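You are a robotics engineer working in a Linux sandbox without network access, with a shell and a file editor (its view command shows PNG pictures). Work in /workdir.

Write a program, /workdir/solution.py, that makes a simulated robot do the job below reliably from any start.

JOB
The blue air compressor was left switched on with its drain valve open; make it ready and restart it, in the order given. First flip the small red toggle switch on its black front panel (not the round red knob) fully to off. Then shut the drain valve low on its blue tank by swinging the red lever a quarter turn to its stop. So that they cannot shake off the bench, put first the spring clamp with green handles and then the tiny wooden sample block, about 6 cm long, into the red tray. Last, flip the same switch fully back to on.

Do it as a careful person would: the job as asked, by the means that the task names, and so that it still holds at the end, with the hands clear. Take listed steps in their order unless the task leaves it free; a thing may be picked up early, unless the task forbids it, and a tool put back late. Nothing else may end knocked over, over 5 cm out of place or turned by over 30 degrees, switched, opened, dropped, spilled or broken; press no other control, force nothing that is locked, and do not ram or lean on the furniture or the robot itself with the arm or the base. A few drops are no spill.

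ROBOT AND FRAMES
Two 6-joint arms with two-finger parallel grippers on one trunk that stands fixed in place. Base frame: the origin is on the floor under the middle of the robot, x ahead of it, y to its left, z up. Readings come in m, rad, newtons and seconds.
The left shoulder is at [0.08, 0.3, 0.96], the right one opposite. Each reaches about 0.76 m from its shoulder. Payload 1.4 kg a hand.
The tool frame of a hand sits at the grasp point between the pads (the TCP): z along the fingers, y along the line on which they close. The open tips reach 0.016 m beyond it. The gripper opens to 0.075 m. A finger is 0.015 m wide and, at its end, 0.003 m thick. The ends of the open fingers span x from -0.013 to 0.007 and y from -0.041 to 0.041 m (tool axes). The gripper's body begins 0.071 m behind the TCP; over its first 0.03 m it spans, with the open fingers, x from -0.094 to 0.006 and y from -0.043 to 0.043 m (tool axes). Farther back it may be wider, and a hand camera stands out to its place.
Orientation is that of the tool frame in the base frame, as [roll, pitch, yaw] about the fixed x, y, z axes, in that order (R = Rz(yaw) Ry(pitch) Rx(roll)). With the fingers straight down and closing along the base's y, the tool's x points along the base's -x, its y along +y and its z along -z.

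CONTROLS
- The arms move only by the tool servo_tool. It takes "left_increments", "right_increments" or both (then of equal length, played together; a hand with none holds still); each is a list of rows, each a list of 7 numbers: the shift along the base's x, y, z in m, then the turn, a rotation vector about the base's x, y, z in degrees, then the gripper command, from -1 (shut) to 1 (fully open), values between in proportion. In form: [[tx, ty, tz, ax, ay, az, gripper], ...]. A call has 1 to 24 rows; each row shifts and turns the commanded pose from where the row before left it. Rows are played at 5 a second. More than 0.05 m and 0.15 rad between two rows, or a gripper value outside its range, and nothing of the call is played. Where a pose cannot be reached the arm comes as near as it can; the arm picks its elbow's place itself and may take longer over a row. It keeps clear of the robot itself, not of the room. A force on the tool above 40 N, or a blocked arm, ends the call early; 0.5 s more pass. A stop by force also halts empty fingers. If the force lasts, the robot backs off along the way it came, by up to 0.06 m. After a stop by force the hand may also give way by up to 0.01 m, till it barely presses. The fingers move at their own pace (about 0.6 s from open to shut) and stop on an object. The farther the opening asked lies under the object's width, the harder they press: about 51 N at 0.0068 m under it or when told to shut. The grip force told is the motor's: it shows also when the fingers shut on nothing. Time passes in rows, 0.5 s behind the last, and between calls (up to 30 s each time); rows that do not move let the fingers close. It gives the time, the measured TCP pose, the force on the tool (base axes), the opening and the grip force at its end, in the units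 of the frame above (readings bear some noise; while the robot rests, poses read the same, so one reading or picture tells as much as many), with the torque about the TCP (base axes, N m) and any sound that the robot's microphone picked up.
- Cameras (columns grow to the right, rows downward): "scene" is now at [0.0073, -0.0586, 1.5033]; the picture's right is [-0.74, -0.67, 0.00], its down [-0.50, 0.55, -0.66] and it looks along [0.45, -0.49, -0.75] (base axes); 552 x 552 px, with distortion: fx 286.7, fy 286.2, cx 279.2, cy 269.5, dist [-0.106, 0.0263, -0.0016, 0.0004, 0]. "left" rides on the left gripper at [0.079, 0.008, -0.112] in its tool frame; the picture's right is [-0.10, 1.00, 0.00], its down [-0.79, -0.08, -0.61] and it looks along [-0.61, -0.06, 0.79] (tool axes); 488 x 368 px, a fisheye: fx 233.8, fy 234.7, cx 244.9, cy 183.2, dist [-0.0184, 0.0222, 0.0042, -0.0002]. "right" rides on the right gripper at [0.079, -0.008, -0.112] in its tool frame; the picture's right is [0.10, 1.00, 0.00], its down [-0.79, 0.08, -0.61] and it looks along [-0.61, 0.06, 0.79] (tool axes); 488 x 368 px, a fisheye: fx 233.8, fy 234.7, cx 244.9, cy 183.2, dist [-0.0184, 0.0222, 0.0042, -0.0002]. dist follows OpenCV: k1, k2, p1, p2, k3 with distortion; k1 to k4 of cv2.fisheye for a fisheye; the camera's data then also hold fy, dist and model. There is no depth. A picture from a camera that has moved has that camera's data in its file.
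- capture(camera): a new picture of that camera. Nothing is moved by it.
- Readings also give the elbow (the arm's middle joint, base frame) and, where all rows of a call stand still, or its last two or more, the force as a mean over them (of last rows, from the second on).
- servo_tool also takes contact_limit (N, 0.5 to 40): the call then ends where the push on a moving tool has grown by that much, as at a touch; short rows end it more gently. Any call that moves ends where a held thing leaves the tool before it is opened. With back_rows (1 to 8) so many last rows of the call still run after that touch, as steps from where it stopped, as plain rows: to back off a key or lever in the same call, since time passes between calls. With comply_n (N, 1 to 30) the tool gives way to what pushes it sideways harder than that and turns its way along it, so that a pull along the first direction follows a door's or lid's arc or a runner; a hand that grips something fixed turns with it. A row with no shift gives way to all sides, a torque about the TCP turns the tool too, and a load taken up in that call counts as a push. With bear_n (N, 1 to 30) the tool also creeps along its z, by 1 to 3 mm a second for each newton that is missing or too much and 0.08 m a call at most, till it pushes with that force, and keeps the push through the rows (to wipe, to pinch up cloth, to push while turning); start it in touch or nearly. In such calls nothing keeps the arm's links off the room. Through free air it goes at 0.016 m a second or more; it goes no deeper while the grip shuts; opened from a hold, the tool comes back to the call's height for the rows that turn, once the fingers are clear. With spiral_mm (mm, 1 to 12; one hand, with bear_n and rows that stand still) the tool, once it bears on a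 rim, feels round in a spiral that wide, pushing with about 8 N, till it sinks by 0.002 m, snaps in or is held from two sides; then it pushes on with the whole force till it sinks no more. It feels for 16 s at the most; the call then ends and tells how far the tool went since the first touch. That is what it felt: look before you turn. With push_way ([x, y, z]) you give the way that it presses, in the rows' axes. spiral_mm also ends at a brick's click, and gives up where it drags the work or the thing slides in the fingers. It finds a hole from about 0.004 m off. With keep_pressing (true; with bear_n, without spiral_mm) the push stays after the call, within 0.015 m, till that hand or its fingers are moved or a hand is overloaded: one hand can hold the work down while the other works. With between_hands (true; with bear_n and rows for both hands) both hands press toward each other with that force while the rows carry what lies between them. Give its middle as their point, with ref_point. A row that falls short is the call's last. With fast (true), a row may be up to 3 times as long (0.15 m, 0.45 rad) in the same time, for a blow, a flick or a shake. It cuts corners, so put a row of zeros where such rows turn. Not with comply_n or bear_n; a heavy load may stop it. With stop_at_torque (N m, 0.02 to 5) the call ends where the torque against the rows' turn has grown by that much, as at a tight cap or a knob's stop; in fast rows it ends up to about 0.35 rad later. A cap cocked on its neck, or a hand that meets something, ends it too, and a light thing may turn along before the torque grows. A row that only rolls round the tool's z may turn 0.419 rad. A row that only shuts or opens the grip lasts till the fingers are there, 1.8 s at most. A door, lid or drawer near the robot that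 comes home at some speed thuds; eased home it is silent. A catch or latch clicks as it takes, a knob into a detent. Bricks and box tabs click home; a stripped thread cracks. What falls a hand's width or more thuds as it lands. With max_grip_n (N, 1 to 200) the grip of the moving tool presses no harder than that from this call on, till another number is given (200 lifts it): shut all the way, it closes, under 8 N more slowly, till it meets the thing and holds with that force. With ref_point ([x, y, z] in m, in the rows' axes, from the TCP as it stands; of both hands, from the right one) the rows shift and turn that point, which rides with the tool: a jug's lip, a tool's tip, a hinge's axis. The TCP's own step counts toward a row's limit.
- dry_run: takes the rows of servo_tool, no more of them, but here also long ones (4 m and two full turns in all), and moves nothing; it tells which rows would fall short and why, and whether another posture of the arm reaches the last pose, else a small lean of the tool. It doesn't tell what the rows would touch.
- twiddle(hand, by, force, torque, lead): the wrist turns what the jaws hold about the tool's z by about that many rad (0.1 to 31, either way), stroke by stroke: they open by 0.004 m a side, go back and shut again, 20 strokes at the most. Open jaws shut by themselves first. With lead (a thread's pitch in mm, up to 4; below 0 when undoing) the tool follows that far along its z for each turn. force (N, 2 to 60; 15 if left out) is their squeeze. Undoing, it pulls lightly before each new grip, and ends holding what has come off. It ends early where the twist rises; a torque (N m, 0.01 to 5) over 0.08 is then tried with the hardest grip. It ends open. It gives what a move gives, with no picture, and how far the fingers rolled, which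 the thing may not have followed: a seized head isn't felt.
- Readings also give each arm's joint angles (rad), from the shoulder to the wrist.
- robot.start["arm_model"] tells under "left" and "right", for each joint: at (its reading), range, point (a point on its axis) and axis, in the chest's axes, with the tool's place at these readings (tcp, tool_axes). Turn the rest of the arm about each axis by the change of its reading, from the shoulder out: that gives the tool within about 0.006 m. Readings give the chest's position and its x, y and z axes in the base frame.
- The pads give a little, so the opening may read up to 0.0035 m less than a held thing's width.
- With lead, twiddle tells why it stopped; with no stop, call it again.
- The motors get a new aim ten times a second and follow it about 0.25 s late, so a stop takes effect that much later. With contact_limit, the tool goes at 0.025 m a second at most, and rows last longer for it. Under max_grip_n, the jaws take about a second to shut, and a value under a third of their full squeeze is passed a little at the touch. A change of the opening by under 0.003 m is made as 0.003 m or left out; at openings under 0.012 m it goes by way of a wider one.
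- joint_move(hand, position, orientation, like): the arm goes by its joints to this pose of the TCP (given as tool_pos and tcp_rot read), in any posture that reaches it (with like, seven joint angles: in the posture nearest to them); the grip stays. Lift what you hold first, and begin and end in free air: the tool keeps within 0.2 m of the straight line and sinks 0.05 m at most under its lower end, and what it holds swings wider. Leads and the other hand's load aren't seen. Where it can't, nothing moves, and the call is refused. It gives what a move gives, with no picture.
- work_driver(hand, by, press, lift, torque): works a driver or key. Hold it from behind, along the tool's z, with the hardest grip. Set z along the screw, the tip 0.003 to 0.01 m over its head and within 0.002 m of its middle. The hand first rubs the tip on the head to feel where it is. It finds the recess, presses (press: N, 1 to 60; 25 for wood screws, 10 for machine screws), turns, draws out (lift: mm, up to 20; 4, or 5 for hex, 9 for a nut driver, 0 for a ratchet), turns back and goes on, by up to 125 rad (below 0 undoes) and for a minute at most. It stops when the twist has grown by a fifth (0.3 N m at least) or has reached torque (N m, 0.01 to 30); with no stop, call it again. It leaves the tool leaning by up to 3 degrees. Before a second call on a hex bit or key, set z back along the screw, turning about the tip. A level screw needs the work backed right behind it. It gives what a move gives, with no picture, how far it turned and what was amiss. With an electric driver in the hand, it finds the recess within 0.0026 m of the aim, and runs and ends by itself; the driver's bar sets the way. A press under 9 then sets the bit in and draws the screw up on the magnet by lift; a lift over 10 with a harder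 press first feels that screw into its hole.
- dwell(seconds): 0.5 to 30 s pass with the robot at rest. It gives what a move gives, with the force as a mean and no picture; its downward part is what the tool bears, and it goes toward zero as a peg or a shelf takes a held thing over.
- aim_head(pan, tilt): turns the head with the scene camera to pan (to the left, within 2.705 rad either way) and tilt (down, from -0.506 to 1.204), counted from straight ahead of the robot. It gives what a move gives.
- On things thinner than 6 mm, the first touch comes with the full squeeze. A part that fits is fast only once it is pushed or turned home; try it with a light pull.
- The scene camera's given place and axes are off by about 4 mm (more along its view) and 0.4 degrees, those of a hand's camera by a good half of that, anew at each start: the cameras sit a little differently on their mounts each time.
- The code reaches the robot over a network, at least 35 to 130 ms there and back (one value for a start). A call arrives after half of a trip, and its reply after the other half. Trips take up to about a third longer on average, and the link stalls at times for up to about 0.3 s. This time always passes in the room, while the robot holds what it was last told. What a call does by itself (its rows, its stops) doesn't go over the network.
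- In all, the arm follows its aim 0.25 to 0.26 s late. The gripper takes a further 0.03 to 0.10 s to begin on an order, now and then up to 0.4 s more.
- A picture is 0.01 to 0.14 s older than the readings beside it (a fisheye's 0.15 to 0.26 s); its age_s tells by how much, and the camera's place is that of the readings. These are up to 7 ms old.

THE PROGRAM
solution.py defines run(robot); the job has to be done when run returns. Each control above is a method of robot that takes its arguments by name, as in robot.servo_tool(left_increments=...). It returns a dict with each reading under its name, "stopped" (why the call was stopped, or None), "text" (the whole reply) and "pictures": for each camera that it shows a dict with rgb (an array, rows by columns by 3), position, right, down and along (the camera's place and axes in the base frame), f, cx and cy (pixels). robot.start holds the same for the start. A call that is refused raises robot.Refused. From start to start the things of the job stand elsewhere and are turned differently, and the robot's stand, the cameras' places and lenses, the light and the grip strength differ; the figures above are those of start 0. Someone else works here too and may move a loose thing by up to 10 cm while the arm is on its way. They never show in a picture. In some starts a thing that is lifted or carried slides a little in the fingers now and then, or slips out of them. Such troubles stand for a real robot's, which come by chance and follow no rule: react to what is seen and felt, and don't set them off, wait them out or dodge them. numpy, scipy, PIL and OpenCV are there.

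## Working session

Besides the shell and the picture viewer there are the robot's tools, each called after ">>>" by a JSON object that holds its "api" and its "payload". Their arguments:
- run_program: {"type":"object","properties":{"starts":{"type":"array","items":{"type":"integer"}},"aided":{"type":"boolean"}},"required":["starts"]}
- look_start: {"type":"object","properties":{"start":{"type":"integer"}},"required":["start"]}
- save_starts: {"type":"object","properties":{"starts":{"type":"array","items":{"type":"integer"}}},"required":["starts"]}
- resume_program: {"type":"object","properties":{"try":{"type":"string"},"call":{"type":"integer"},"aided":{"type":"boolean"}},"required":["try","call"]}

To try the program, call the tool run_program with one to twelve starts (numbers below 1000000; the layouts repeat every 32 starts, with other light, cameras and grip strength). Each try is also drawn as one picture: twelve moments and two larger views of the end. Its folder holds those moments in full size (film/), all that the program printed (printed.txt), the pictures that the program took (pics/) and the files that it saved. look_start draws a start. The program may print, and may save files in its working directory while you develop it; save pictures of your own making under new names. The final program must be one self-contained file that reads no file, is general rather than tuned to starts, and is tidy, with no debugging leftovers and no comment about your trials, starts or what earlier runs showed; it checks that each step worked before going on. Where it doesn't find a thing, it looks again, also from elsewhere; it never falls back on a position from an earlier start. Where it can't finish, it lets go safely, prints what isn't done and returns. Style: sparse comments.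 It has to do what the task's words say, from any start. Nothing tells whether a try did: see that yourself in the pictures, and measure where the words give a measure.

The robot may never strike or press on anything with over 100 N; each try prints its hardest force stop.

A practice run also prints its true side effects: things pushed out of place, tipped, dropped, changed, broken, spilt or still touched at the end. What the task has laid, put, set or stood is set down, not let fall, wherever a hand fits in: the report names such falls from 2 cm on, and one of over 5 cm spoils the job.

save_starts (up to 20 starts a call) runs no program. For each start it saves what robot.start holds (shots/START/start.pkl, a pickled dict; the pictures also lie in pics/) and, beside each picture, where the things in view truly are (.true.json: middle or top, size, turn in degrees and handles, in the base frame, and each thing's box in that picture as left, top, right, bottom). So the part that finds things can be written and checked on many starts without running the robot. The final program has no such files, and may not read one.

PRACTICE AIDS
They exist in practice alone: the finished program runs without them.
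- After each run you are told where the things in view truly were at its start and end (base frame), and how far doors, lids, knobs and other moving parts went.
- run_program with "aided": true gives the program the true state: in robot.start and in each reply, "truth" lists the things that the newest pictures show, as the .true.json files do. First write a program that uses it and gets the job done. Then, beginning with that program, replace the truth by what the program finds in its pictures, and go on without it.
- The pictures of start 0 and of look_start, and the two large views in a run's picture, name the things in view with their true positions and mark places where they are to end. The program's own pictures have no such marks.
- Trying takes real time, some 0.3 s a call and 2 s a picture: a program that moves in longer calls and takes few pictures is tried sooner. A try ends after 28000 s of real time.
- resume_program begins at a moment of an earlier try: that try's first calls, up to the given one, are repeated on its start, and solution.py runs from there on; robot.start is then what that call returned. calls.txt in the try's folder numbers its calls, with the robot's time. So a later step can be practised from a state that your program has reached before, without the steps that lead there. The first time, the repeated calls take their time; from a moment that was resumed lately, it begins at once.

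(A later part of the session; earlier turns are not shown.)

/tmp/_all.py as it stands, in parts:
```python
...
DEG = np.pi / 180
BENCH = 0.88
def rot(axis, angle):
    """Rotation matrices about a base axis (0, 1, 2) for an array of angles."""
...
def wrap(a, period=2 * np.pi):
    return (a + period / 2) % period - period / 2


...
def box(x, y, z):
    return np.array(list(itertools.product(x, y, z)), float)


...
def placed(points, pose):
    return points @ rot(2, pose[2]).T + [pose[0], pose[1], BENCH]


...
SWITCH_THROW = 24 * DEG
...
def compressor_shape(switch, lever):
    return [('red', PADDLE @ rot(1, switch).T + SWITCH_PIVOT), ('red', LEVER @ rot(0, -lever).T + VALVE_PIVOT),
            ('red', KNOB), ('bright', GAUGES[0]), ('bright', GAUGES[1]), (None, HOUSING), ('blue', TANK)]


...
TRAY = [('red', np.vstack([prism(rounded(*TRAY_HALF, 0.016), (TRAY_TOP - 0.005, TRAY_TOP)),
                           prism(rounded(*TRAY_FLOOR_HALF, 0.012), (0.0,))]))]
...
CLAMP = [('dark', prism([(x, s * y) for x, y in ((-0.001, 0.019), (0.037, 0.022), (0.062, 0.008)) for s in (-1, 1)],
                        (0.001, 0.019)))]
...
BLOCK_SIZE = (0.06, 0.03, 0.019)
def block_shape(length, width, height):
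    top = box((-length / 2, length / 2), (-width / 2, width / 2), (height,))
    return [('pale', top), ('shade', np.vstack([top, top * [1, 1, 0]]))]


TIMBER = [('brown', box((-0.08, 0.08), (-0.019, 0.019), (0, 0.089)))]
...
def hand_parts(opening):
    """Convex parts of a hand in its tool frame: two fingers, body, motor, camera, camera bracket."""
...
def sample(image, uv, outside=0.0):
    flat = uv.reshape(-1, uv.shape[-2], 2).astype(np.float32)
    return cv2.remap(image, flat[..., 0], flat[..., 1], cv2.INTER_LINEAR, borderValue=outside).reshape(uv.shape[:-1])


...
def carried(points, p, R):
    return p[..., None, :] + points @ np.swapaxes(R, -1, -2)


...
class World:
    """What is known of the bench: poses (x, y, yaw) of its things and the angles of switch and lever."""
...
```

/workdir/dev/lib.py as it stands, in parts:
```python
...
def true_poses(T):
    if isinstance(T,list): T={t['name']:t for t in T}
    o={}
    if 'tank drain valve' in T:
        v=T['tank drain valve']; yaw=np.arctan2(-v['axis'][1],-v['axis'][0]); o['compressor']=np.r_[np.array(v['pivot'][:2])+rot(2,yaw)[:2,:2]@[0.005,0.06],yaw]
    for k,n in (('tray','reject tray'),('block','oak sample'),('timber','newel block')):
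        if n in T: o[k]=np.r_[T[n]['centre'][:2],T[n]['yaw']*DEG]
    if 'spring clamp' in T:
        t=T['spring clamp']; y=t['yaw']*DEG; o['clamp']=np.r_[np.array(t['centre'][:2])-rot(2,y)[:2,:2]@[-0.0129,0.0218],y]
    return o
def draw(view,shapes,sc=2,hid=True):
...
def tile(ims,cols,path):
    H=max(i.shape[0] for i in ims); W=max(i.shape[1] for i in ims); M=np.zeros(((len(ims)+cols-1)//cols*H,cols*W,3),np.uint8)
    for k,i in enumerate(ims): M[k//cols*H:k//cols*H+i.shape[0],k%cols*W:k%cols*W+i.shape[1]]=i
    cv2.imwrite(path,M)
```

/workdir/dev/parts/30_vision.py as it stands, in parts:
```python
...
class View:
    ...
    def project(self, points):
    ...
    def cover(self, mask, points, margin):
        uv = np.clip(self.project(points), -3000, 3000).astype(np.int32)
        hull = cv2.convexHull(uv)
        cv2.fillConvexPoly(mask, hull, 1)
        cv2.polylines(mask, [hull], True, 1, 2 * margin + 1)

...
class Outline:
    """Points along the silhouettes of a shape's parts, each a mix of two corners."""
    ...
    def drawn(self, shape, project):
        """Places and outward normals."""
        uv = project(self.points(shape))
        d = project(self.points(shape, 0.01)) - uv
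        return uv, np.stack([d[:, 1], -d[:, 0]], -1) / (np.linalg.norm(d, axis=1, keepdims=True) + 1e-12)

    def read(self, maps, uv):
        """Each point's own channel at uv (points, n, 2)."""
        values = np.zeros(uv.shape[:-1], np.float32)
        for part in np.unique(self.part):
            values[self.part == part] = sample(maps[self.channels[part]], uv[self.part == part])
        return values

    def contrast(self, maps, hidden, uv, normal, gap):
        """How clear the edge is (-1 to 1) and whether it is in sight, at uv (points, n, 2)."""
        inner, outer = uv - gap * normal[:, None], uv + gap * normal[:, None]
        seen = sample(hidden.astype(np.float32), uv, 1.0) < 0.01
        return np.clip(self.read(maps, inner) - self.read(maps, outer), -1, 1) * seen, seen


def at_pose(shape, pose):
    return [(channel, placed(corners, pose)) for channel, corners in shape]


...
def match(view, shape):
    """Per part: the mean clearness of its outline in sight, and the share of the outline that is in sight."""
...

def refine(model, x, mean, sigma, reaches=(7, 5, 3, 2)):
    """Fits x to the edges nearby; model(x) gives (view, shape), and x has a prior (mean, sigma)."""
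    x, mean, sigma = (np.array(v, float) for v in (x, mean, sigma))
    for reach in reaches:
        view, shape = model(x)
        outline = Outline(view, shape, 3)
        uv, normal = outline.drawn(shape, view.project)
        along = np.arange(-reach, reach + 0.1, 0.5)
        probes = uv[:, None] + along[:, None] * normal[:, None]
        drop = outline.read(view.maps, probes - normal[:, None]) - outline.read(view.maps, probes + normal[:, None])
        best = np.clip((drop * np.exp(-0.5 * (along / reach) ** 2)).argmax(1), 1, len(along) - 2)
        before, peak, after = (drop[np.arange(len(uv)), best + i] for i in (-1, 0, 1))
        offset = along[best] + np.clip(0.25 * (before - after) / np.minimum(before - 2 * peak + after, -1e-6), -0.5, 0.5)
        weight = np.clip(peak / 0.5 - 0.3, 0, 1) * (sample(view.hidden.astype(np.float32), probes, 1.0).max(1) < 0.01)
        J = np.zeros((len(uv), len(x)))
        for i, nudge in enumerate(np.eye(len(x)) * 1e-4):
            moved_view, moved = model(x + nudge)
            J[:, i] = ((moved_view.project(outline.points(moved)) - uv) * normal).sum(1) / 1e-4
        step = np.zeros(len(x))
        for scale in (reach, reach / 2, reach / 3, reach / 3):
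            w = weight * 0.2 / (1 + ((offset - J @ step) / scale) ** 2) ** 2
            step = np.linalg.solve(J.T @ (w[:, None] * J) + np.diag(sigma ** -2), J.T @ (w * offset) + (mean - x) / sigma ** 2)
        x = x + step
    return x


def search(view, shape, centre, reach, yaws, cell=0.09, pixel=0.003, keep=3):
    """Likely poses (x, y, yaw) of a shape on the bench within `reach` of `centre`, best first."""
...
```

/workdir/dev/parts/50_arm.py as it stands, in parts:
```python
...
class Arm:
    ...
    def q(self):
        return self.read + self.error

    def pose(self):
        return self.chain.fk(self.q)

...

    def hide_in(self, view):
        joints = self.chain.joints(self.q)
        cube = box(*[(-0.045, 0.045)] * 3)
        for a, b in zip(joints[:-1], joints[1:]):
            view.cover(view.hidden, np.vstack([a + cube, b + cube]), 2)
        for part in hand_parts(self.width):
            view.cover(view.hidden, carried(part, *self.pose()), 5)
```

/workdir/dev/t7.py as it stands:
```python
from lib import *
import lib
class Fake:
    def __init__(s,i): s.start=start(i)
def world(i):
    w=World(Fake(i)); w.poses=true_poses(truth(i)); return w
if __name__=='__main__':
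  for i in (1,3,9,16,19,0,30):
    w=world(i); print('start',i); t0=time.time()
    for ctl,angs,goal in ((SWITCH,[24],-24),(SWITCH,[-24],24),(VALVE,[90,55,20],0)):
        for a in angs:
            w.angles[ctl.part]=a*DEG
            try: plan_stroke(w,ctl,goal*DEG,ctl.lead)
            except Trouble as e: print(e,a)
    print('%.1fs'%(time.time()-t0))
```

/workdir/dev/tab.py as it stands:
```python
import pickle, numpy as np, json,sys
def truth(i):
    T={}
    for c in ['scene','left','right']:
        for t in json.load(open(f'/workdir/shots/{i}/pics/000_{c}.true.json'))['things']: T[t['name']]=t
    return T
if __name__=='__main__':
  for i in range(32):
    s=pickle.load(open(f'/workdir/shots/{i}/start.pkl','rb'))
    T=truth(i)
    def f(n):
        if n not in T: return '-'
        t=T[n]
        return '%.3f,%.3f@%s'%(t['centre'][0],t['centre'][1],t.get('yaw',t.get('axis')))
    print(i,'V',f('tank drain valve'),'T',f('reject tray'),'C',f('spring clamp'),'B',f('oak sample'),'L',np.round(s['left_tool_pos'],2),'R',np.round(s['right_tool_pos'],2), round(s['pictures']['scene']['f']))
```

View /tmp/m.png

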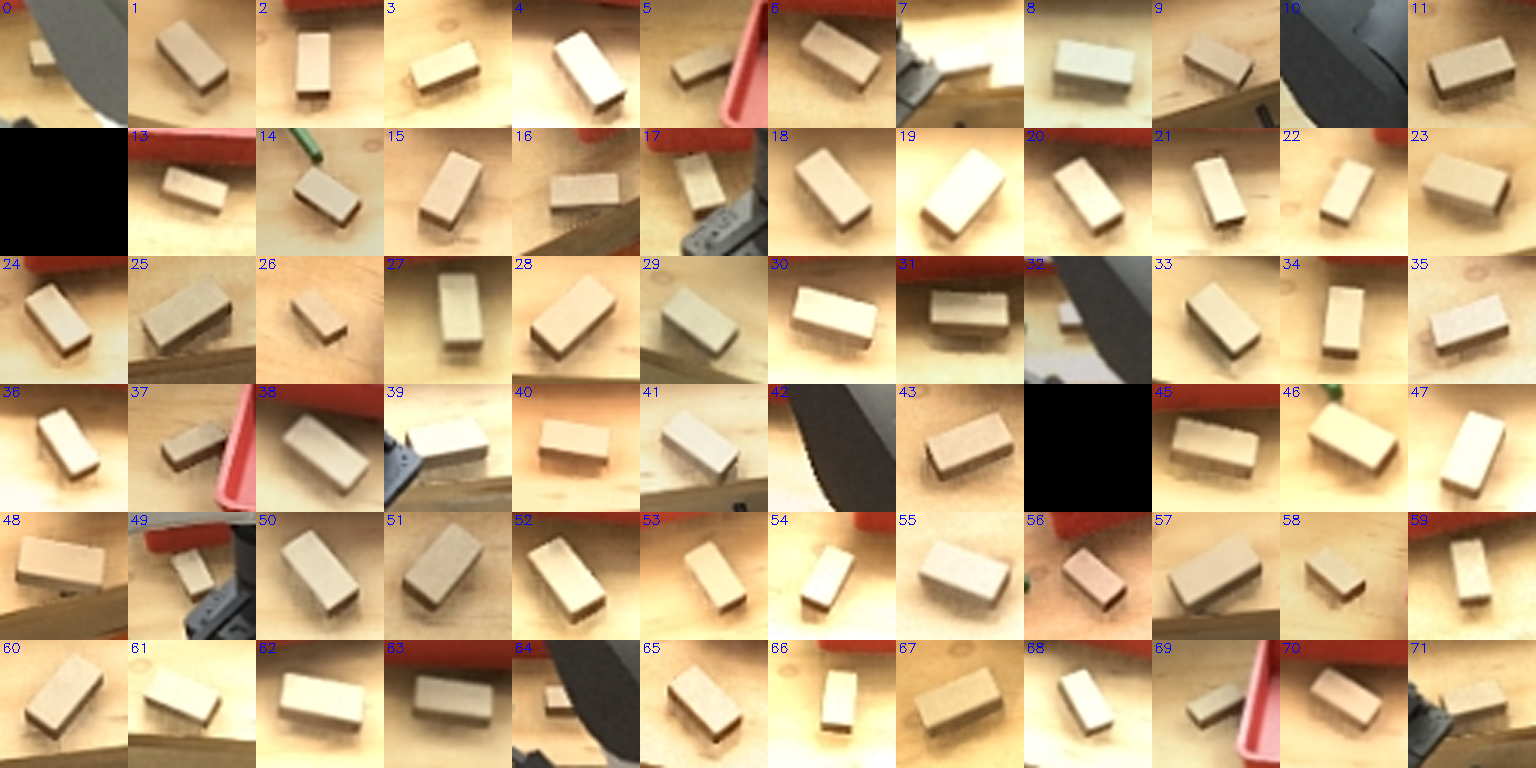

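```bash
cd /workdir && python - <<'E'
s=open('dev/parts/50_arm.py').read()
old=s[s.index("    def hide_in"):]
new='''    def hide_in(self, view):
        joints = self.chain.joints(self.q)
        cube = box(*[(-0.035, 0.035)] * 3) @ rot(2, self.q[0]).T
        links = np.vstack([np.linspace(a, b, 6) for a, b in zip(joints[:-1], joints[1:])])[:, None] + cube
        for part in [*links, *(carried(part, *self.pose()) for part in hand_parts(self.width))]:
            if ((part - view.p) @ view.R[:, 2]).min() > 0.05:
                view.cover(view.hidden, part, 4)
'''
open('dev/parts/50_arm.py','w').write(s.replace(old,new))
s=open('dev/parts/30_vision.py').read()
old=s[s.index("def refine"):s.index("def refine")+10]
new='''def likeness(view, shape):
    """How well a shape fits all round: half its outline's mean clearness, half that of the worst stretch."""
    outline = Outline(view, shape, 1.5)
    uv, normal = outline.drawn(shape, view.project)
    value, seen = (a[:, 0] for a in outline.contrast(view.maps, view.hidden, uv[:, None], normal, 2.0))
    if seen.mean() < 0.55:
        return 0.0
    value = value[seen]
    window = np.ones(len(value) // 7 + 1)
    return (value.mean() + np.convolve(np.tile(value, 2), window / len(window), 'valid').min()) / 2


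'''
s=s.replace("def refine(",new+"def refine(",1)
open('dev/parts/30_vision.py','w').write(s)
E
cat > dev/t3.py <<'E'
from lib import *
from t7 import Fake
S={'compressor':compressor_shape(SWITCH_THROW,np.pi/2),'tray':TRAY,'clamp':CLAMP,'block':block_shape(*BLOCK_SIZE),'timber':TIMBER}
names=sys.argv[1].split(','); ims=[]
for i in range(0,72):
    w=World(Fake(i)); v=w.eye
    for a in w.arms: a.hide_in(v)
    P=true_poses(truth(i)); c=P['compressor']; out=[]; t0=time.time()
    mid=placed(np.array([-0.24,0,0]),c)[:2]
    if 'tray' not in names: v.cover(v.hidden,at_pose(TRAY,P['tray'])[0][1],1)
    for n in names:
        sh=S[n]
        if n not in P: continue
        per=np.pi if n in('tray','block','timber') else 2*np.pi
        cands=search(v,sh,mid,0.36,np.arange(0,per,10*DEG),cell=0.12,pixel=0.005 if n in('tray','timber') else 0.003,keep=8)
        R=[]
        for p in cands:
            x=refine(lambda x:(v,at_pose(sh,x)),p,p,[0.05,0.05,0.5],(4,3,2,2)); R.append((likeness(v,at_pose(sh,x)),x))
        R.sort(key=lambda r:-r[0])
        right=[r for r in R if np.hypot(*(r[1]-P[n])[:2])<0.025]; wrong=[r for r in R if np.hypot(*(r[1]-P[n])[:2])>0.025]
        e=(right[0][1]-P[n]) if right else np.zeros(3)
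        out.append('%s %5.2f/%5.2f %3.0f %3.0f %3.0f vis %.1f'%(n[:2],right[0][0] if right else -1,wrong[0][0] if wrong else -1,e[0]*1000,e[1]*1000,wrap(e[2],per)/DEG, match(v,at_pose(sh,P[n]))[1].mean()))
        if wrong:
            u,vv=np.clip(v.project(np.r_[wrong[0][1][:2],BENCH+0.02]).round().astype(int),32,519); im=draw(v,[at_pose(sh,wrong[0][1])],2,False)[2*vv-64:2*vv+64,2*u-64:2*u+64].copy(); cv2.putText(im,'%d %.2f'%(i,wrong[0][0]),(2,12),0,0.45,(255,0,0),1); ims.append(im)
    print(i,' | '.join(out),'%.1fs'%(time.time()-t0),end='\n' if i%3==2 else ' || ')
tile(ims,12,'/tmp/m.png')
E
cd dev && python t3.py block
```

```text
0 bl -1.00/ 0.43   0   0   0 vis 0.0 2.3s || 1 bl  0.86/ 0.39   5   3  -2 vis 1.0 1.7s || 2 bl -0.14/ 0.37  -1   6   0 vis 1.0 1.6s
3 bl  0.53/ 0.47  -2   3   1 vis 1.0 2.1s || 4 bl  0.84/ 0.40  -6  -8  -1 vis 1.0 1.7s || 5 bl  0.87/ 0.67  -3   2  16 vis 0.8 1.7s
6 bl  0.40/ 0.57   6  -4   0 vis 1.0 1.7s || 7 bl -1.00/ 0.19   0   0   0 vis 0.6 1.9s || 8 bl  0.88/ 0.53  -3  -3  -1 vis 1.0 2.0s
9 bl  0.29/ 0.44   1  -2  -1 vis 1.0 2.1s || 10 bl -1.00/ 0.38   0   0   0 vis 0.0 1.8s || 11 bl  0.89/ 0.28  -3   0   0 vis 1.0 1.8s
12  0.0s || 13 bl  0.91/ 0.43   2   0  -0 vis 0.9 1.7s || 14 bl  0.85/ 0.48  -4  -3  -2 vis 1.0 1.7s
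15 bl  0.13/ 0.37   2  -2  -0 vis 1.0 1.6s || 16 bl  0.27/ 0.37  -3  -4  -1 vis 1.0 1.9s || 17 bl -1.00/ 0.28   0   0   0 vis 0.0 1.6s
18 bl  0.60/ 0.35   2   0   1 vis 1.0 1.8s || 19 bl -0.03/ 0.34  -1  -1   1 vis 1.0 1.9s || 20 bl  0.59/ 0.60  -4  -0   1 vis 1.0 1.7s
21 bl  0.29/ 0.39  -1   1   1 vis 1.0 1.8s || 22 bl  0.34/ 0.55   1  -1  -1 vis 1.0 1.8s || 23 bl  0.14/ 0.44   7   3   0 vis 1.0 1.8s
24 bl  0.83/ 0.33   1   7   0 vis 1.0 1.8s || 25 bl  0.63/ 0.47   5   6   1 vis 1.0 1.9s || 26 bl  0.78/ 0.53   3   6   1 vis 1.0 1.9s
27 bl -0.21/ 0.41   6  -8  -1 vis 1.0 2.1s || 28 bl  0.85/ 0.58   3   2   1 vis 1.0 1.8s || 29 bl  0.60/ 0.44  -3   3  -0 vis 1.0 1.7s
30 bl  0.93/ 0.39   2   1  -0 vis 1.0 1.6s || 31 bl  0.56/ 0.49   5  -7  -0 vis 1.0 1.9s || 32 bl -1.00/ 0.48   0   0   0 vis 0.0 1.7s
33 bl  0.82/ 0.42   0  -3  -0 vis 1.0 1.9s || 34 bl -0.12/ 0.40  -1   2  -1 vis 1.0 2.0s || 35 bl  0.88/ 0.36  -5   3  -1 vis 1.0 2.1s
36 bl  0.88/ 0.49   4  -0  -1 vis 1.0 1.8s || 37 bl  0.78/ 0.63   3  -2   0 vis 0.8 1.8s || 38 bl  0.50/ 0.48  -6  -3   0 vis 1.0 1.9s
39 bl  0.79/ 0.15   0   5   3 vis 0.7 2.1s || 40 bl  0.84/ 0.54   5   1  -1 vis 1.0 2.7s || 41 bl  0.59/ 0.40   2   3  -1 vis 1.0 2.3s
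42 bl -1.00/ 0.38   0   0   0 vis 0.0 1.8s || 43 bl  0.75/ 0.36   3  -6   1 vis 1.0 2.4s || 44  0.0s
45 bl  0.93/ 0.38  -0   3  -0 vis 1.0 2.0s || 46 bl  0.83/ 0.48   5  -7  -0 vis 1.0 2.0s || 47 bl  0.35/ 0.40  -4   1  -1 vis 1.0 2.5s
48 bl  0.26/ 0.26   7   0  -2 vis 1.0 2.1s || 49 bl -1.00/ 0.32   0   0   0 vis 0.0 2.0s || 50 bl  0.28/ 0.34   2   3   0 vis 1.0 1.9s
51 bl  0.25/ 0.43   7   4   0 vis 1.0 2.4s || 52 bl  0.57/ 0.45  -2   9   1 vis 1.0 2.1s || 53 bl  0.19/ 0.44  -3  -7  -1 vis 1.0 2.3s
54 bl  0.44/ 0.44  -4   4  -4 vis 1.0 1.7s || 55 bl  0.65/ 0.45   1  -3   0 vis 1.0 2.0s || 56 bl  0.75/ 0.46  -4  -4   1 vis 1.0 2.6s
57 bl  0.67/ 0.48   1   2   1 vis 1.0 2.2s || 58 bl  0.79/ 0.38  -0  11   1 vis 1.0 1.9s || 59 bl -0.20/ 0.44   4   2   1 vis 1.0 2.4s
60 bl  0.87/ 0.51   7  -1   1 vis 1.0 2.4s || 61 bl  0.78/ 0.41   6  11  -1 vis 1.0 2.0s || 62 bl  0.90/ 0.47   1   0  -0 vis 1.0 2.0s
63 bl  0.99/ 0.39   3  -1  -1 vis 1.0 2.1s || 64 bl -1.00/ 0.34   0   0   0 vis 0.0 2.0s || 65 bl  0.84/ 0.39   0   0   0 vis 1.0 1.7s
66 bl  0.84/ 0.47   3  -6  -0 vis 1.0 1.8s || 67 bl  0.98/ 0.45   3   0   0 vis 1.0 2.0s || 68 bl  0.83/ 0.46   1   3   0 vis 1.0 2.2s
69 bl  0.78/ 0.71  -4  -0   0 vis 0.8 2.0s || 70 bl  0.29/ 0.55   6  -0   2 vis 1.0 2.3s || 71 bl  0.76/ 0.37   1   2   3 vis 0.7 2.0s
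```

View /tmp/m.png

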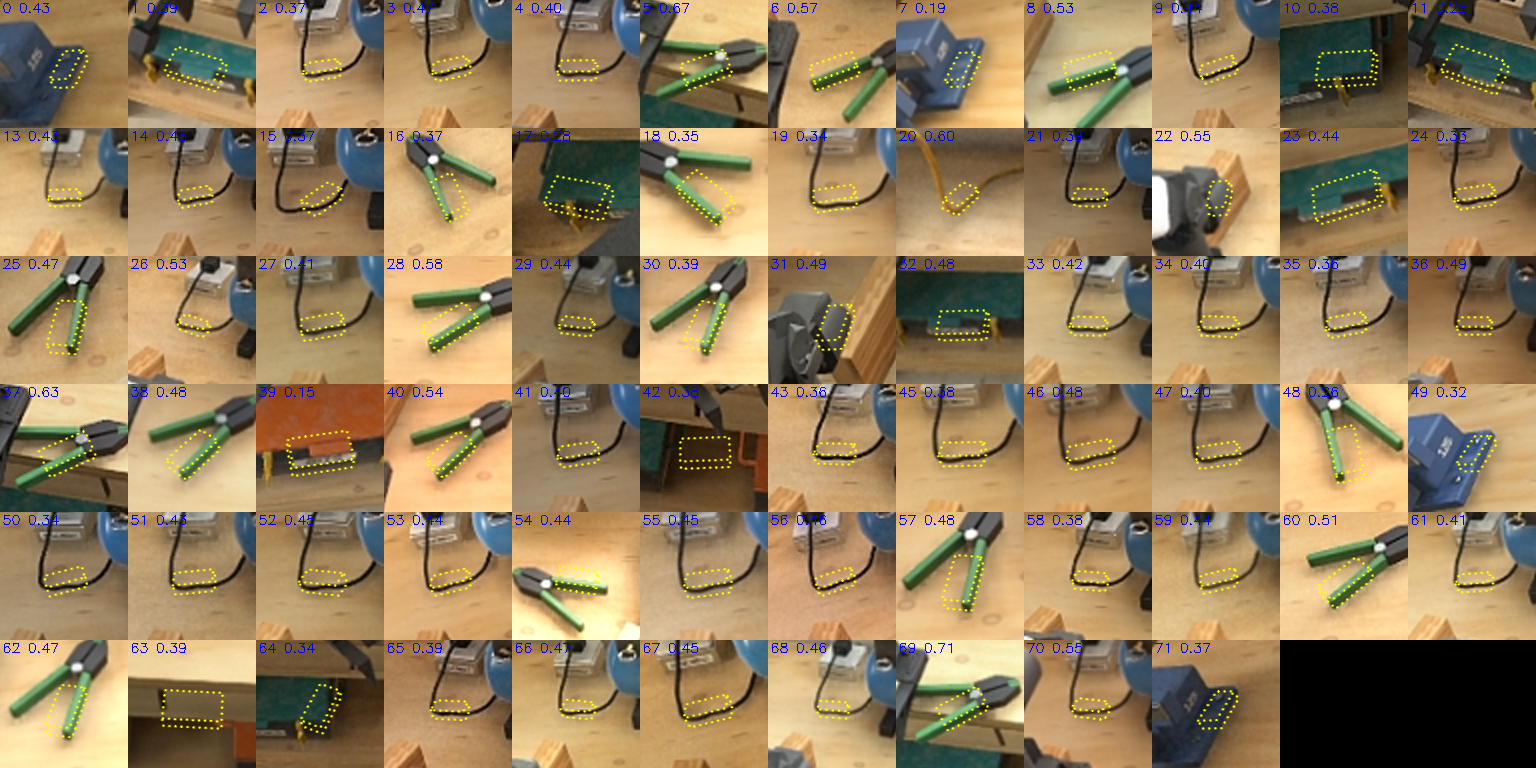

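```bash
cd /workdir && python - <<'E'
s=open('dev/t3.py').read()
s=s.replace("R.append((likeness(v,at_pose(sh,x)),x))","R.append((likeness(v,at_pose(sh[:1] if n=='block' else sh,x)),x))")
s=s.replace("cands=search(v,sh,","cands=search(v,sh[:1] if n=='block' else sh,")
s=s.replace("    for n in names:","    if names==['block']: v.cover(v.hidden,np.vstack([c for _,c in at_pose(CLAMP,P['clamp'])]),1)\n    for n in names:")
s=s.replace("' | '.join(out),'%.1fs'%(time.time()-t0),end='\\n' if i%3==2","' | '.join(out),end='\\n' if i%4==3")
open('dev/t3.py','w').write(s)
E
cd dev && python t3.py block
```

```text
0 bl -1.00/ 0.71   0   0   0 vis 0.0 || 1 bl  0.82/ 0.62   5   3  -2 vis 1.0 || 2 bl  1.00/ 0.51  -1   6   1 vis 1.0 || 3 bl  0.91/ 0.66  -2   3   2 vis 1.0
4 bl  0.84/ 0.47  -6  -8  -1 vis 1.0 || 5 bl  0.95/ 0.54  -6   1   1 vis 0.8 || 6 bl  1.00/ 0.48   6  -4   0 vis 1.0 || 7 bl -1.00/ 0.83   0   0   0 vis 0.6
8 bl  0.85/ 0.61  -3  -3  -0 vis 1.0 || 9 bl  0.78/ 0.66   1  -2  -1 vis 1.0 || 10 bl -1.00/ 0.90   0   0   0 vis 0.0 || 11 bl  0.89/ 0.48  -3   0   0 vis 1.0
12  || 13 bl  1.00/ 0.78   2   0   2 vis 0.9 || 14 bl  0.77/ 0.45  -4  -3  -2 vis 0.9 || 15 bl  0.87/ 0.55   2  -2  -0 vis 1.0
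16 bl  0.83/ 0.44  -3  -4  -1 vis 1.0 || 17 bl -1.00/ 0.71   0   0   0 vis 0.0 || 18 bl  0.88/ 0.91   2   0   1 vis 1.0 || 19 bl  0.84/ 0.37  -2  -1   1 vis 1.0
20 bl  0.96/ 0.67  -4  -0   1 vis 1.0 || 21 bl  0.83/ 0.76  -1   1   0 vis 1.0 || 22 bl  1.00/ 0.65   1  -1  -1 vis 1.0 || 23 bl  0.85/ 0.68   7   3   0 vis 1.0
24 bl  0.81/ 0.44   1   7   0 vis 1.0 || 25 bl  0.75/ 0.57   5   6   1 vis 1.0 || 26 bl  0.68/ 0.77   3   6   0 vis 1.0 || 27 bl  1.00/ 0.63   6  -8  -1 vis 1.0
28 bl  0.84/ 0.51   3   2   0 vis 1.0 || 29 bl  0.86/ 0.72  -3   3  -0 vis 1.0 || 30 bl  1.00/ 0.47   2   1  -0 vis 1.0 || 31 bl  1.00/ 0.63   5  -7  -0 vis 1.0
32 bl -1.00/ 0.75   0   0   0 vis 0.0 || 33 bl  0.74/ 0.50   0  -3  -0 vis 1.0 || 34 bl  0.97/ 0.52  -1   2  -1 vis 1.0 || 35 bl  0.81/ 0.59  -5   3  -1 vis 1.0
36 bl  0.88/ 0.43   4  -0  -1 vis 1.0 || 37 bl  0.68/ 0.46   3  -3  -2 vis 0.8 || 38 bl  1.00/ 0.54  -6  -3   0 vis 1.0 || 39 bl -1.00/ 1.00   0   0   0 vis 0.7
40 bl  0.77/ 0.41   5   1  -1 vis 1.0 || 41 bl  0.75/ 0.57   2   3  -1 vis 1.0 || 42 bl -1.00/ 0.71   0   0   0 vis 0.0 || 43 bl  0.90/ 0.54   3  -6   0 vis 1.0
44  || 45 bl  1.00/ 0.52  -0   3   1 vis 1.0 || 46 bl  0.82/ 0.51   6  -6  -1 vis 0.9 || 47 bl  0.85/ 0.60  -4   0  -1 vis 1.0
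48 bl  0.99/ 0.50   7   0  -2 vis 1.0 || 49 bl -1.00/ 0.80   0   0   0 vis 0.0 || 50 bl  0.91/ 0.60   2   3   1 vis 1.0 || 51 bl  0.73/ 0.45   7   4   0 vis 1.0
52 bl  1.00/ 0.45  -2   9   1 vis 1.0 || 53 bl  0.86/ 0.48  -3  -7  -1 vis 1.0 || 54 bl  0.89/ 0.82  -4   3  -3 vis 1.0 || 55 bl  0.79/ 0.48   1  -3   1 vis 1.0
56 bl  0.86/ 0.46  -4  -4   1 vis 1.0 || 57 bl  0.69/ 0.50   1   2   1 vis 1.0 || 58 bl  0.70/ 0.47  -0  11   1 vis 1.0 || 59 bl  0.92/ 0.52   4   2   1 vis 1.0
60 bl  0.82/ 0.51   7  -1   0 vis 1.0 || 61 bl  0.84/ 0.60   6  12  -2 vis 1.0 || 62 bl  0.86/ 0.42   1   0  -0 vis 1.0 || 63 bl  1.00/ 0.43   3  -1   2 vis 1.0
64 bl -1.00/ 0.99   0   0   0 vis 0.0 || 65 bl  0.80/ 0.57   1   0   0 vis 1.0 || 66 bl  0.81/ 0.53   3  -6  -0 vis 1.0 || 67 bl  0.99/ 0.70   3   0   1 vis 1.0
68 bl  0.83/ 0.77   1   3   0 vis 1.0 || 69 bl  0.84/ 0.67  -4  -0  -2 vis 0.8 || 70 bl  1.00/ 0.43   6  -0   2 vis 1.0 || 71 bl -1.00/ 0.88   0   0   0 vis 0.7
```

View /tmp/m.png

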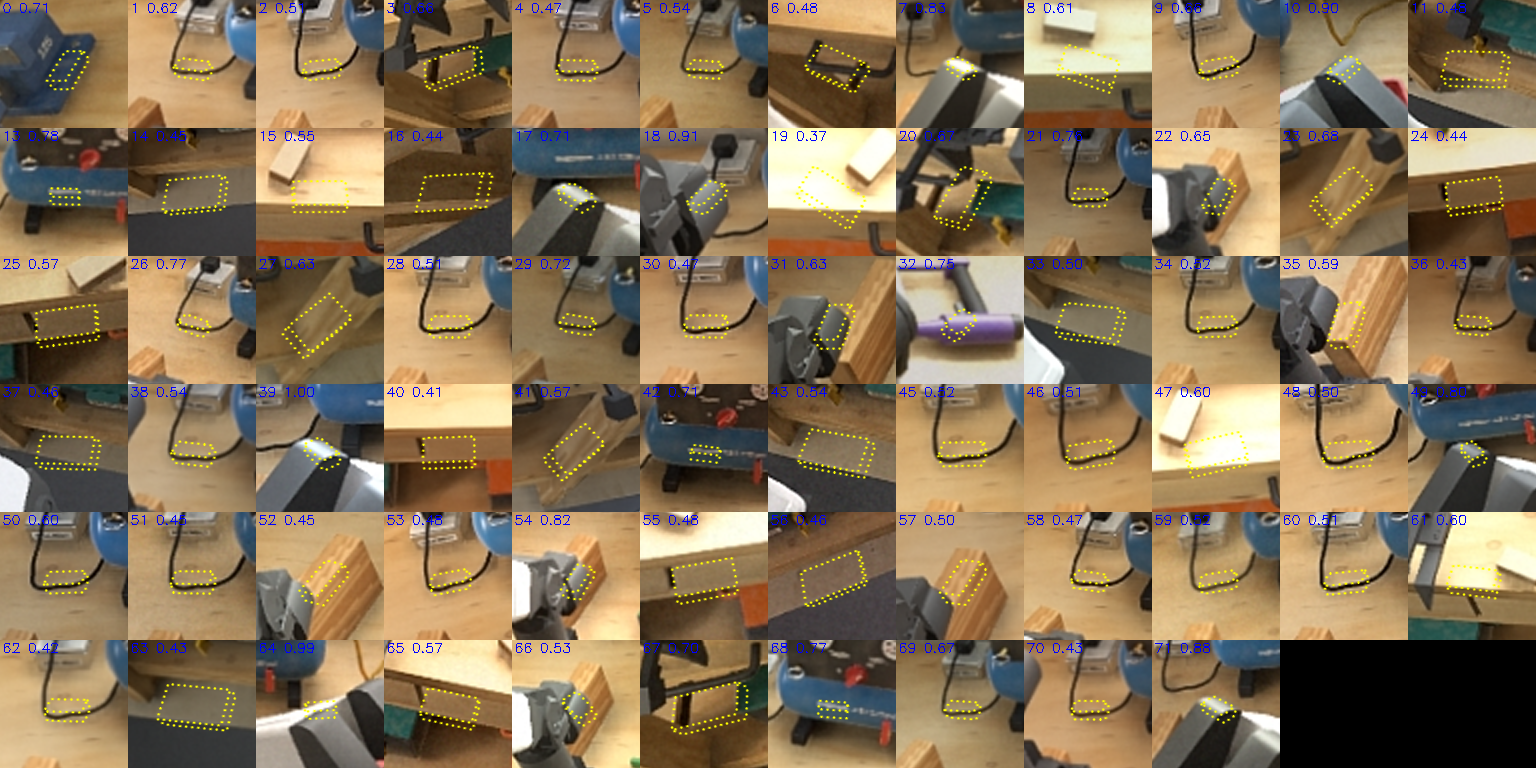

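```bash
cd /workdir && python - <<'E'
s=open('dev/parts/50_arm.py').read()
s=s.replace("cube = box(*[(-0.035, 0.035)] * 3)","cube = box(*[(-0.048, 0.048)] * 3)")
open('dev/parts/50_arm.py','w').write(s)
s=open('dev/t3.py').read()
s=s.replace("        R.sort(","""        if n=='block':
            typ=np.percentile(v.rgb.sum(2)[v.hidden==0],75)
            def col(x): return np.array([sample(v.rgb[...,k].astype(np.float32),v.project(placed(sh[0][1]*[.5,.5,1],x))).mean() for k in range(3)])
            for r in R:
                if np.hypot(*(r[1]-P[n])[:2])<0.025: c_=col(r[1]); STAT.append((c_[0]/c_[2],c_[0]/c_[1],c_.sum()/typ)); break
            R=[r for r in R for c_ in [col(r[1])] if c_[0]>0.92*c_[2] and c_[0]>0.92*c_[1] and c_.sum()>0.6*typ]
        R.sort(""").replace("ims=[]","ims=[]; STAT=[]")
s+="if STAT: print(np.percentile(STAT,[0,5,50,100],axis=0))\n"
open('dev/t3.py','w').write(s)
E
cd dev && python t3.py block | sed 's/ \+-\?[0-9]\+ \+-\?[0-9]\+ \+-\?[0-9]\+ vis/ v/g' | tr '\n' ' ' | fold -w 200; cp /tmp/m.png /tmp/m1.png; python t3.py timber,tray | sed 's/ vis/ v/g'| cut -c1-400 | awk 'NR%2==0'
```

```text
0 bl -1.00/ 0.32 v 0.0 || 1 bl  0.82/ 0.62 v 1.0 || 2 bl  1.00/ 0.51 v 1.0 || 3 bl  0.91/ 0.59 v 1.0 4 bl  0.84/ 0.47 v 1.0 || 5 bl  0.95/ 0.54 v 0.8 || 6 bl  1.00/ 0.45 v 1.0 || 7 bl -1.00/ 0.74 v 0.
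6 8 bl  0.85/ 0.61 v 1.0 || 9 bl  0.78/ 0.66 v 1.0 || 10 bl -1.00/ 0.47 v 0.0 || 11 bl  0.89/ 0.41 v 1.0 12  || 13 bl  1.00/ 0.78 v 0.9 || 14 bl  0.77/ 0.45 v 0.9 || 15 bl  0.87/ 0.55 v 1.0 16 bl  0.8
3/ 0.43 v 1.0 || 17 bl -1.00/ 0.71 v 0.0 || 18 bl  0.88/ 0.25 v 1.0 || 19 bl  0.84/ 0.35 v 1.0 20 bl  0.96/ 0.48 v 1.0 || 21 bl  0.83/ 0.76 v 1.0 || 22 bl  1.00/ 0.53 v 1.0 || 23 bl  0.85/ 0.68 v 1.0 
24 bl  0.81/ 0.44 v 1.0 || 25 bl  0.75/ 0.57 v 1.0 || 26 bl  0.68/ 0.77 v 1.0 || 27 bl  1.00/ 0.63 v 1.0 28 bl  0.84/ 0.51 v 1.0 || 29 bl  0.86/ 0.72 v 1.0 || 30 bl  1.00/ 0.47 v 1.0 || 31 bl  1.00/ 0
.55 v 1.0 32 bl -1.00/-1.00 v 0.0 || 33 bl  0.74/ 0.49 v 1.0 || 34 bl  0.97/ 0.52 v 1.0 || 35 bl  0.81/ 0.49 v 1.0 36 bl  0.88/ 0.45 v 1.0 || 37 bl  0.68/ 0.52 v 0.8 || 38 bl  1.00/ 0.55 v 1.0 || 39 b
l -1.00/ 0.76 v 0.7 40 bl  0.77/ 0.41 v 1.0 || 41 bl  0.75/ 0.57 v 1.0 || 42 bl -1.00/ 0.84 v 0.0 || 43 bl  0.90/ 0.45 v 1.0 44  || 45 bl  1.00/ 0.52 v 1.0 || 46 bl  0.82/ 0.51 v 0.9 || 47 bl  0.85/ 0
.60 v 1.0 48 bl  0.99/ 0.64 v 1.0 || 49 bl -1.00/ 0.80 v 0.0 || 50 bl  0.91/ 0.60 v 1.0 || 51 bl  0.73/ 0.45 v 1.0 52 bl  1.00/ 0.53 v 1.0 || 53 bl  0.86/ 0.48 v 1.0 || 54 bl  0.89/ 0.72 v 1.0 || 55 b
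l  0.79/ 0.48 v 1.0 56 bl  0.86/ 0.46 v 1.0 || 57 bl  0.69/ 0.44 v 1.0 || 58 bl  0.70/ 0.44 v 1.0 || 59 bl  0.92/ 0.52 v 1.0 60 bl  0.82/ 0.51 v 1.0 || 61 bl  0.84/ 0.60 v 1.0 || 62 bl  0.86/ 0.42 v 1
.0 || 63 bl  1.00/ 0.43 v 1.0 64 bl -1.00/ 0.94 v 0.0 || 65 bl  0.80/ 0.57 v 1.0 || 66 bl  0.81/ 0.75 v 1.0 || 67 bl  0.99/ 0.60 v 1.0 68 bl  0.83/ 0.58 v 1.0 || 69 bl  0.84/ 0.67 v 0.8 || 70 bl  1.00
/ 0.55 v 1.0 || 71 bl -1.00/ 1.00 v 0.7 [[1.03  0.987 1.065]  [1.064 1.    1.183]  [1.307 1.073 1.411]  [1.594 1.206 2.016]] 4 ti -1.00/ 0.55   0   0   0 v 0.1 | tr  0.94/ 0.20  -4  -9  -0 v 1.0 || 5 ti -1.00/ 0.48   0   0   0 v 0.4 | tr  0.98/ 0.21  -4   1   0 v 1.0 || 6 ti -1.00/ 0.37   0   0   0 v 0.1 | tr  0.99/ 0.20   7  -4  -0 v 1.0 || 7 ti -1.00/ 0.54   0   0   0 v 0.0 | tr  0.00/ 0.30  -6   8   1 v 0.4
12 ti -1.00/ 0.30   0   0   0 v 0.1 | tr  0.00/ 0.29   8  -2  -1 v 0.5 || 13 ti  0.57/ 0.39  -1   0  -0 v 0.8 | tr  0.93/ 0.20  -2   1  -4 v 0.9 || 14 ti  0.91/ 0.44  -9  -5  -1 v 0.6 | tr  0.93/ 0.21  -8  -3   3 v 1.0 || 15 ti  0.68/ 0.28  -2  -1  -0 v 0.6 | tr  0.99/ 0.21   3   2  -0 v 1.0
20 ti -1.00/ 0.37   0   0   0 v 0.5 | tr  0.69/ 0.20  -6   5   3 v 1.0 || 21 ti  0.70/ 0.40   0   6  -0 v 0.6 | tr  0.98/ 0.22  -1   6   1 v 1.0 || 22 ti -1.00/ 0.48   0   0   0 v 0.3 | tr  0.94/ 0.20   2  -3   0 v 1.0 || 23 ti  0.38/ 0.34   8   8   0 v 0.8 | tr  0.96/ 0.20  12   4   0 v 0.9
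28 ti -1.00/ 0.47   0   0   0 v 0.4 | tr  0.86/ 0.20   4  -3   0 v 1.0 || 29 ti -1.00/ 0.43   0   0   0 v 0.0 | tr  0.97/ 0.20   0   7   0 v 1.0 || 30 ti  0.71/ 0.45  -0   2  -0 v 0.6 | tr  0.85/ 0.23   3   5  -0 v 1.0 || 31 ti -1.00/ 0.54   0   0   0 v 0.6 | tr  0.97/ 0.20   7  -8  -0 v 1.0
36 ti -1.00/ 0.43   0   0   0 v 0.1 | tr  0.95/ 0.21   6  -1  -0 v 1.0 || 37 ti -1.00/ 0.34   0   0   0 v 0.5 | tr  0.94/ 0.20   4   2  -1 v 1.0 || 38 ti -1.00/ 0.27   0   0   0 v 0.1 | tr  0.98/ 0.20  -5  -3  -1 v 1.0 || 39 ti -1.00/ 0.30   0   0   0 v 0.1 | tr  0.00/ 0.29  -1  12   1 v 0.4
44 ti -1.00/ 0.35   0   0   0 v 0.1 | tr  0.00/ 0.27   3   9   0 v 0.4 || 45 ti  0.56/ 0.41  -1   8  -0 v 0.8 | tr  0.86/ 0.20  -1   7  -2 v 0.9 || 46 ti  0.74/ 0.31   5  -6  -1 v 0.6 | tr  0.87/ 0.20   4  -5   2 v 1.0 || 47 ti  0.77/ 0.39  -5   3  -1 v 0.6 | tr  0.76/ 0.19  -6   4  -3 v 1.0
52 ti -1.00/ 0.40   0   0   0 v 0.5 | tr  0.95/ 0.20  -0   9   0 v 1.0 || 53 ti  0.59/ 0.43  -7 -10  -1 v 0.6 | tr  0.90/ 0.20  -4 -13  -1 v 1.0 || 54 ti -1.00/ 0.47   0   0   0 v 0.3 | tr  0.80/ 0.20  -3   5  -0 v 1.0 || 55 ti  0.48/ 0.41  -3  -3  -0 v 0.8 | tr  0.67/ 0.18  -0 -10  -2 v 0.9
60 ti -1.00/ 0.42   0   0   0 v 0.4 | tr  0.99/ 0.21   8   2   1 v 1.0 || 61 ti -1.00/ 0.39   0   0   0 v 0.0 | tr  0.97/ 0.20   9  10  -0 v 1.0 || 62 ti  0.84/ 0.47   2   4   0 v 0.6 | tr  0.85/ 0.22   2   6  -0 v 1.0 || 63 ti  0.90/ 0.43  -0   1  -1 v 0.6 | tr  0.99/ 0.20   4   1  -0 v 1.0
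68 ti -1.00/ 0.40   0   0   0 v 0.0 | tr  0.95/ 0.20   2   4   0 v 1.0 || 69 ti -1.00/ 0.46   0   0   0 v 0.5 | tr  0.62/ 0.20  -4   9   3 v 1.0 || 70 ti -1.00/ 0.37   0   0   0 v 0.1 | tr  0.99/ 0.21   6   0  -1 v 1.0 || 71 ti -1.00/ 0.38   0   0   0 v 0.1 | tr  0.00/ 0.28  -0   8  -1 v 0.5
```

```bash
cd /workdir
grep -n "def " dev/parts/30_vision.py dev/parts/60_world.py; ls runs/008_start9/pics
```

```text
dev/parts/30_vision.py:8:    def __init__(self, picture):
dev/parts/30_vision.py:22:    def project(self, points):
dev/parts/30_vision.py:34:    def moved(self, p, R):
dev/parts/30_vision.py:39:    def cover(self, mask, points, margin):
dev/parts/30_vision.py:45:    def sees(self, points):
dev/parts/30_vision.py:48:    def onto_level(self, points, z):
dev/parts/30_vision.py:53:def colour_maps(rgb):
dev/parts/30_vision.py:65:def sample(image, uv, outside=0.0):
dev/parts/30_vision.py:70:def inside(polygon, points):
dev/parts/30_vision.py:79:    def __init__(self, view, shape, step):
dev/parts/30_vision.py:108:    def points(self, shape, ahead=0.0):
dev/parts/30_vision.py:112:    def drawn(self, shape, project):
dev/parts/30_vision.py:118:    def read(self, maps, uv):
dev/parts/30_vision.py:125:    def contrast(self, maps, hidden, uv, normal, gap):
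dev/parts/30_vision.py:132:def at_pose(shape, pose):
dev/parts/30_vision.py:136:def blurred(maps, shape, sigma):
dev/parts/30_vision.py:140:def grid(reach, step):
dev/parts/30_vision.py:145:def match(view, shape):
dev/parts/30_vision.py:154:def likeness(view, shape):
dev/parts/30_vision.py:166:def refine(model, x, mean, sigma, reaches=(7, 5, 3, 2)):
dev/parts/30_vision.py:192:def search(view, shape, centre, reach, yaws, cell=0.09, pixel=0.003, keep=3):
dev/parts/30_vision.py:219:def align(views, error, doubt, shape):
dev/parts/30_vision.py:237:def redness(view, shape, part):
dev/parts/60_world.py:6:    def __init__(self, robot):
dev/parts/60_world.py:12:    def rest(self, arm):
dev/parts/60_world.py:17:    def wake(self):
dev/parts/60_world.py:23:    def employ(self, arm):
dev/parts/60_world.py:29:    def overview(self, spot):
dev/parts/60_world.py:39:    def look_at_panel(self, arm):
dev/parts/60_world.py:44:        def model(x):
000_left.json
000_left.png
000_right.json
000_right.png
000_scene.json
000_scene.png
008_scene.json
008_scene.png
```

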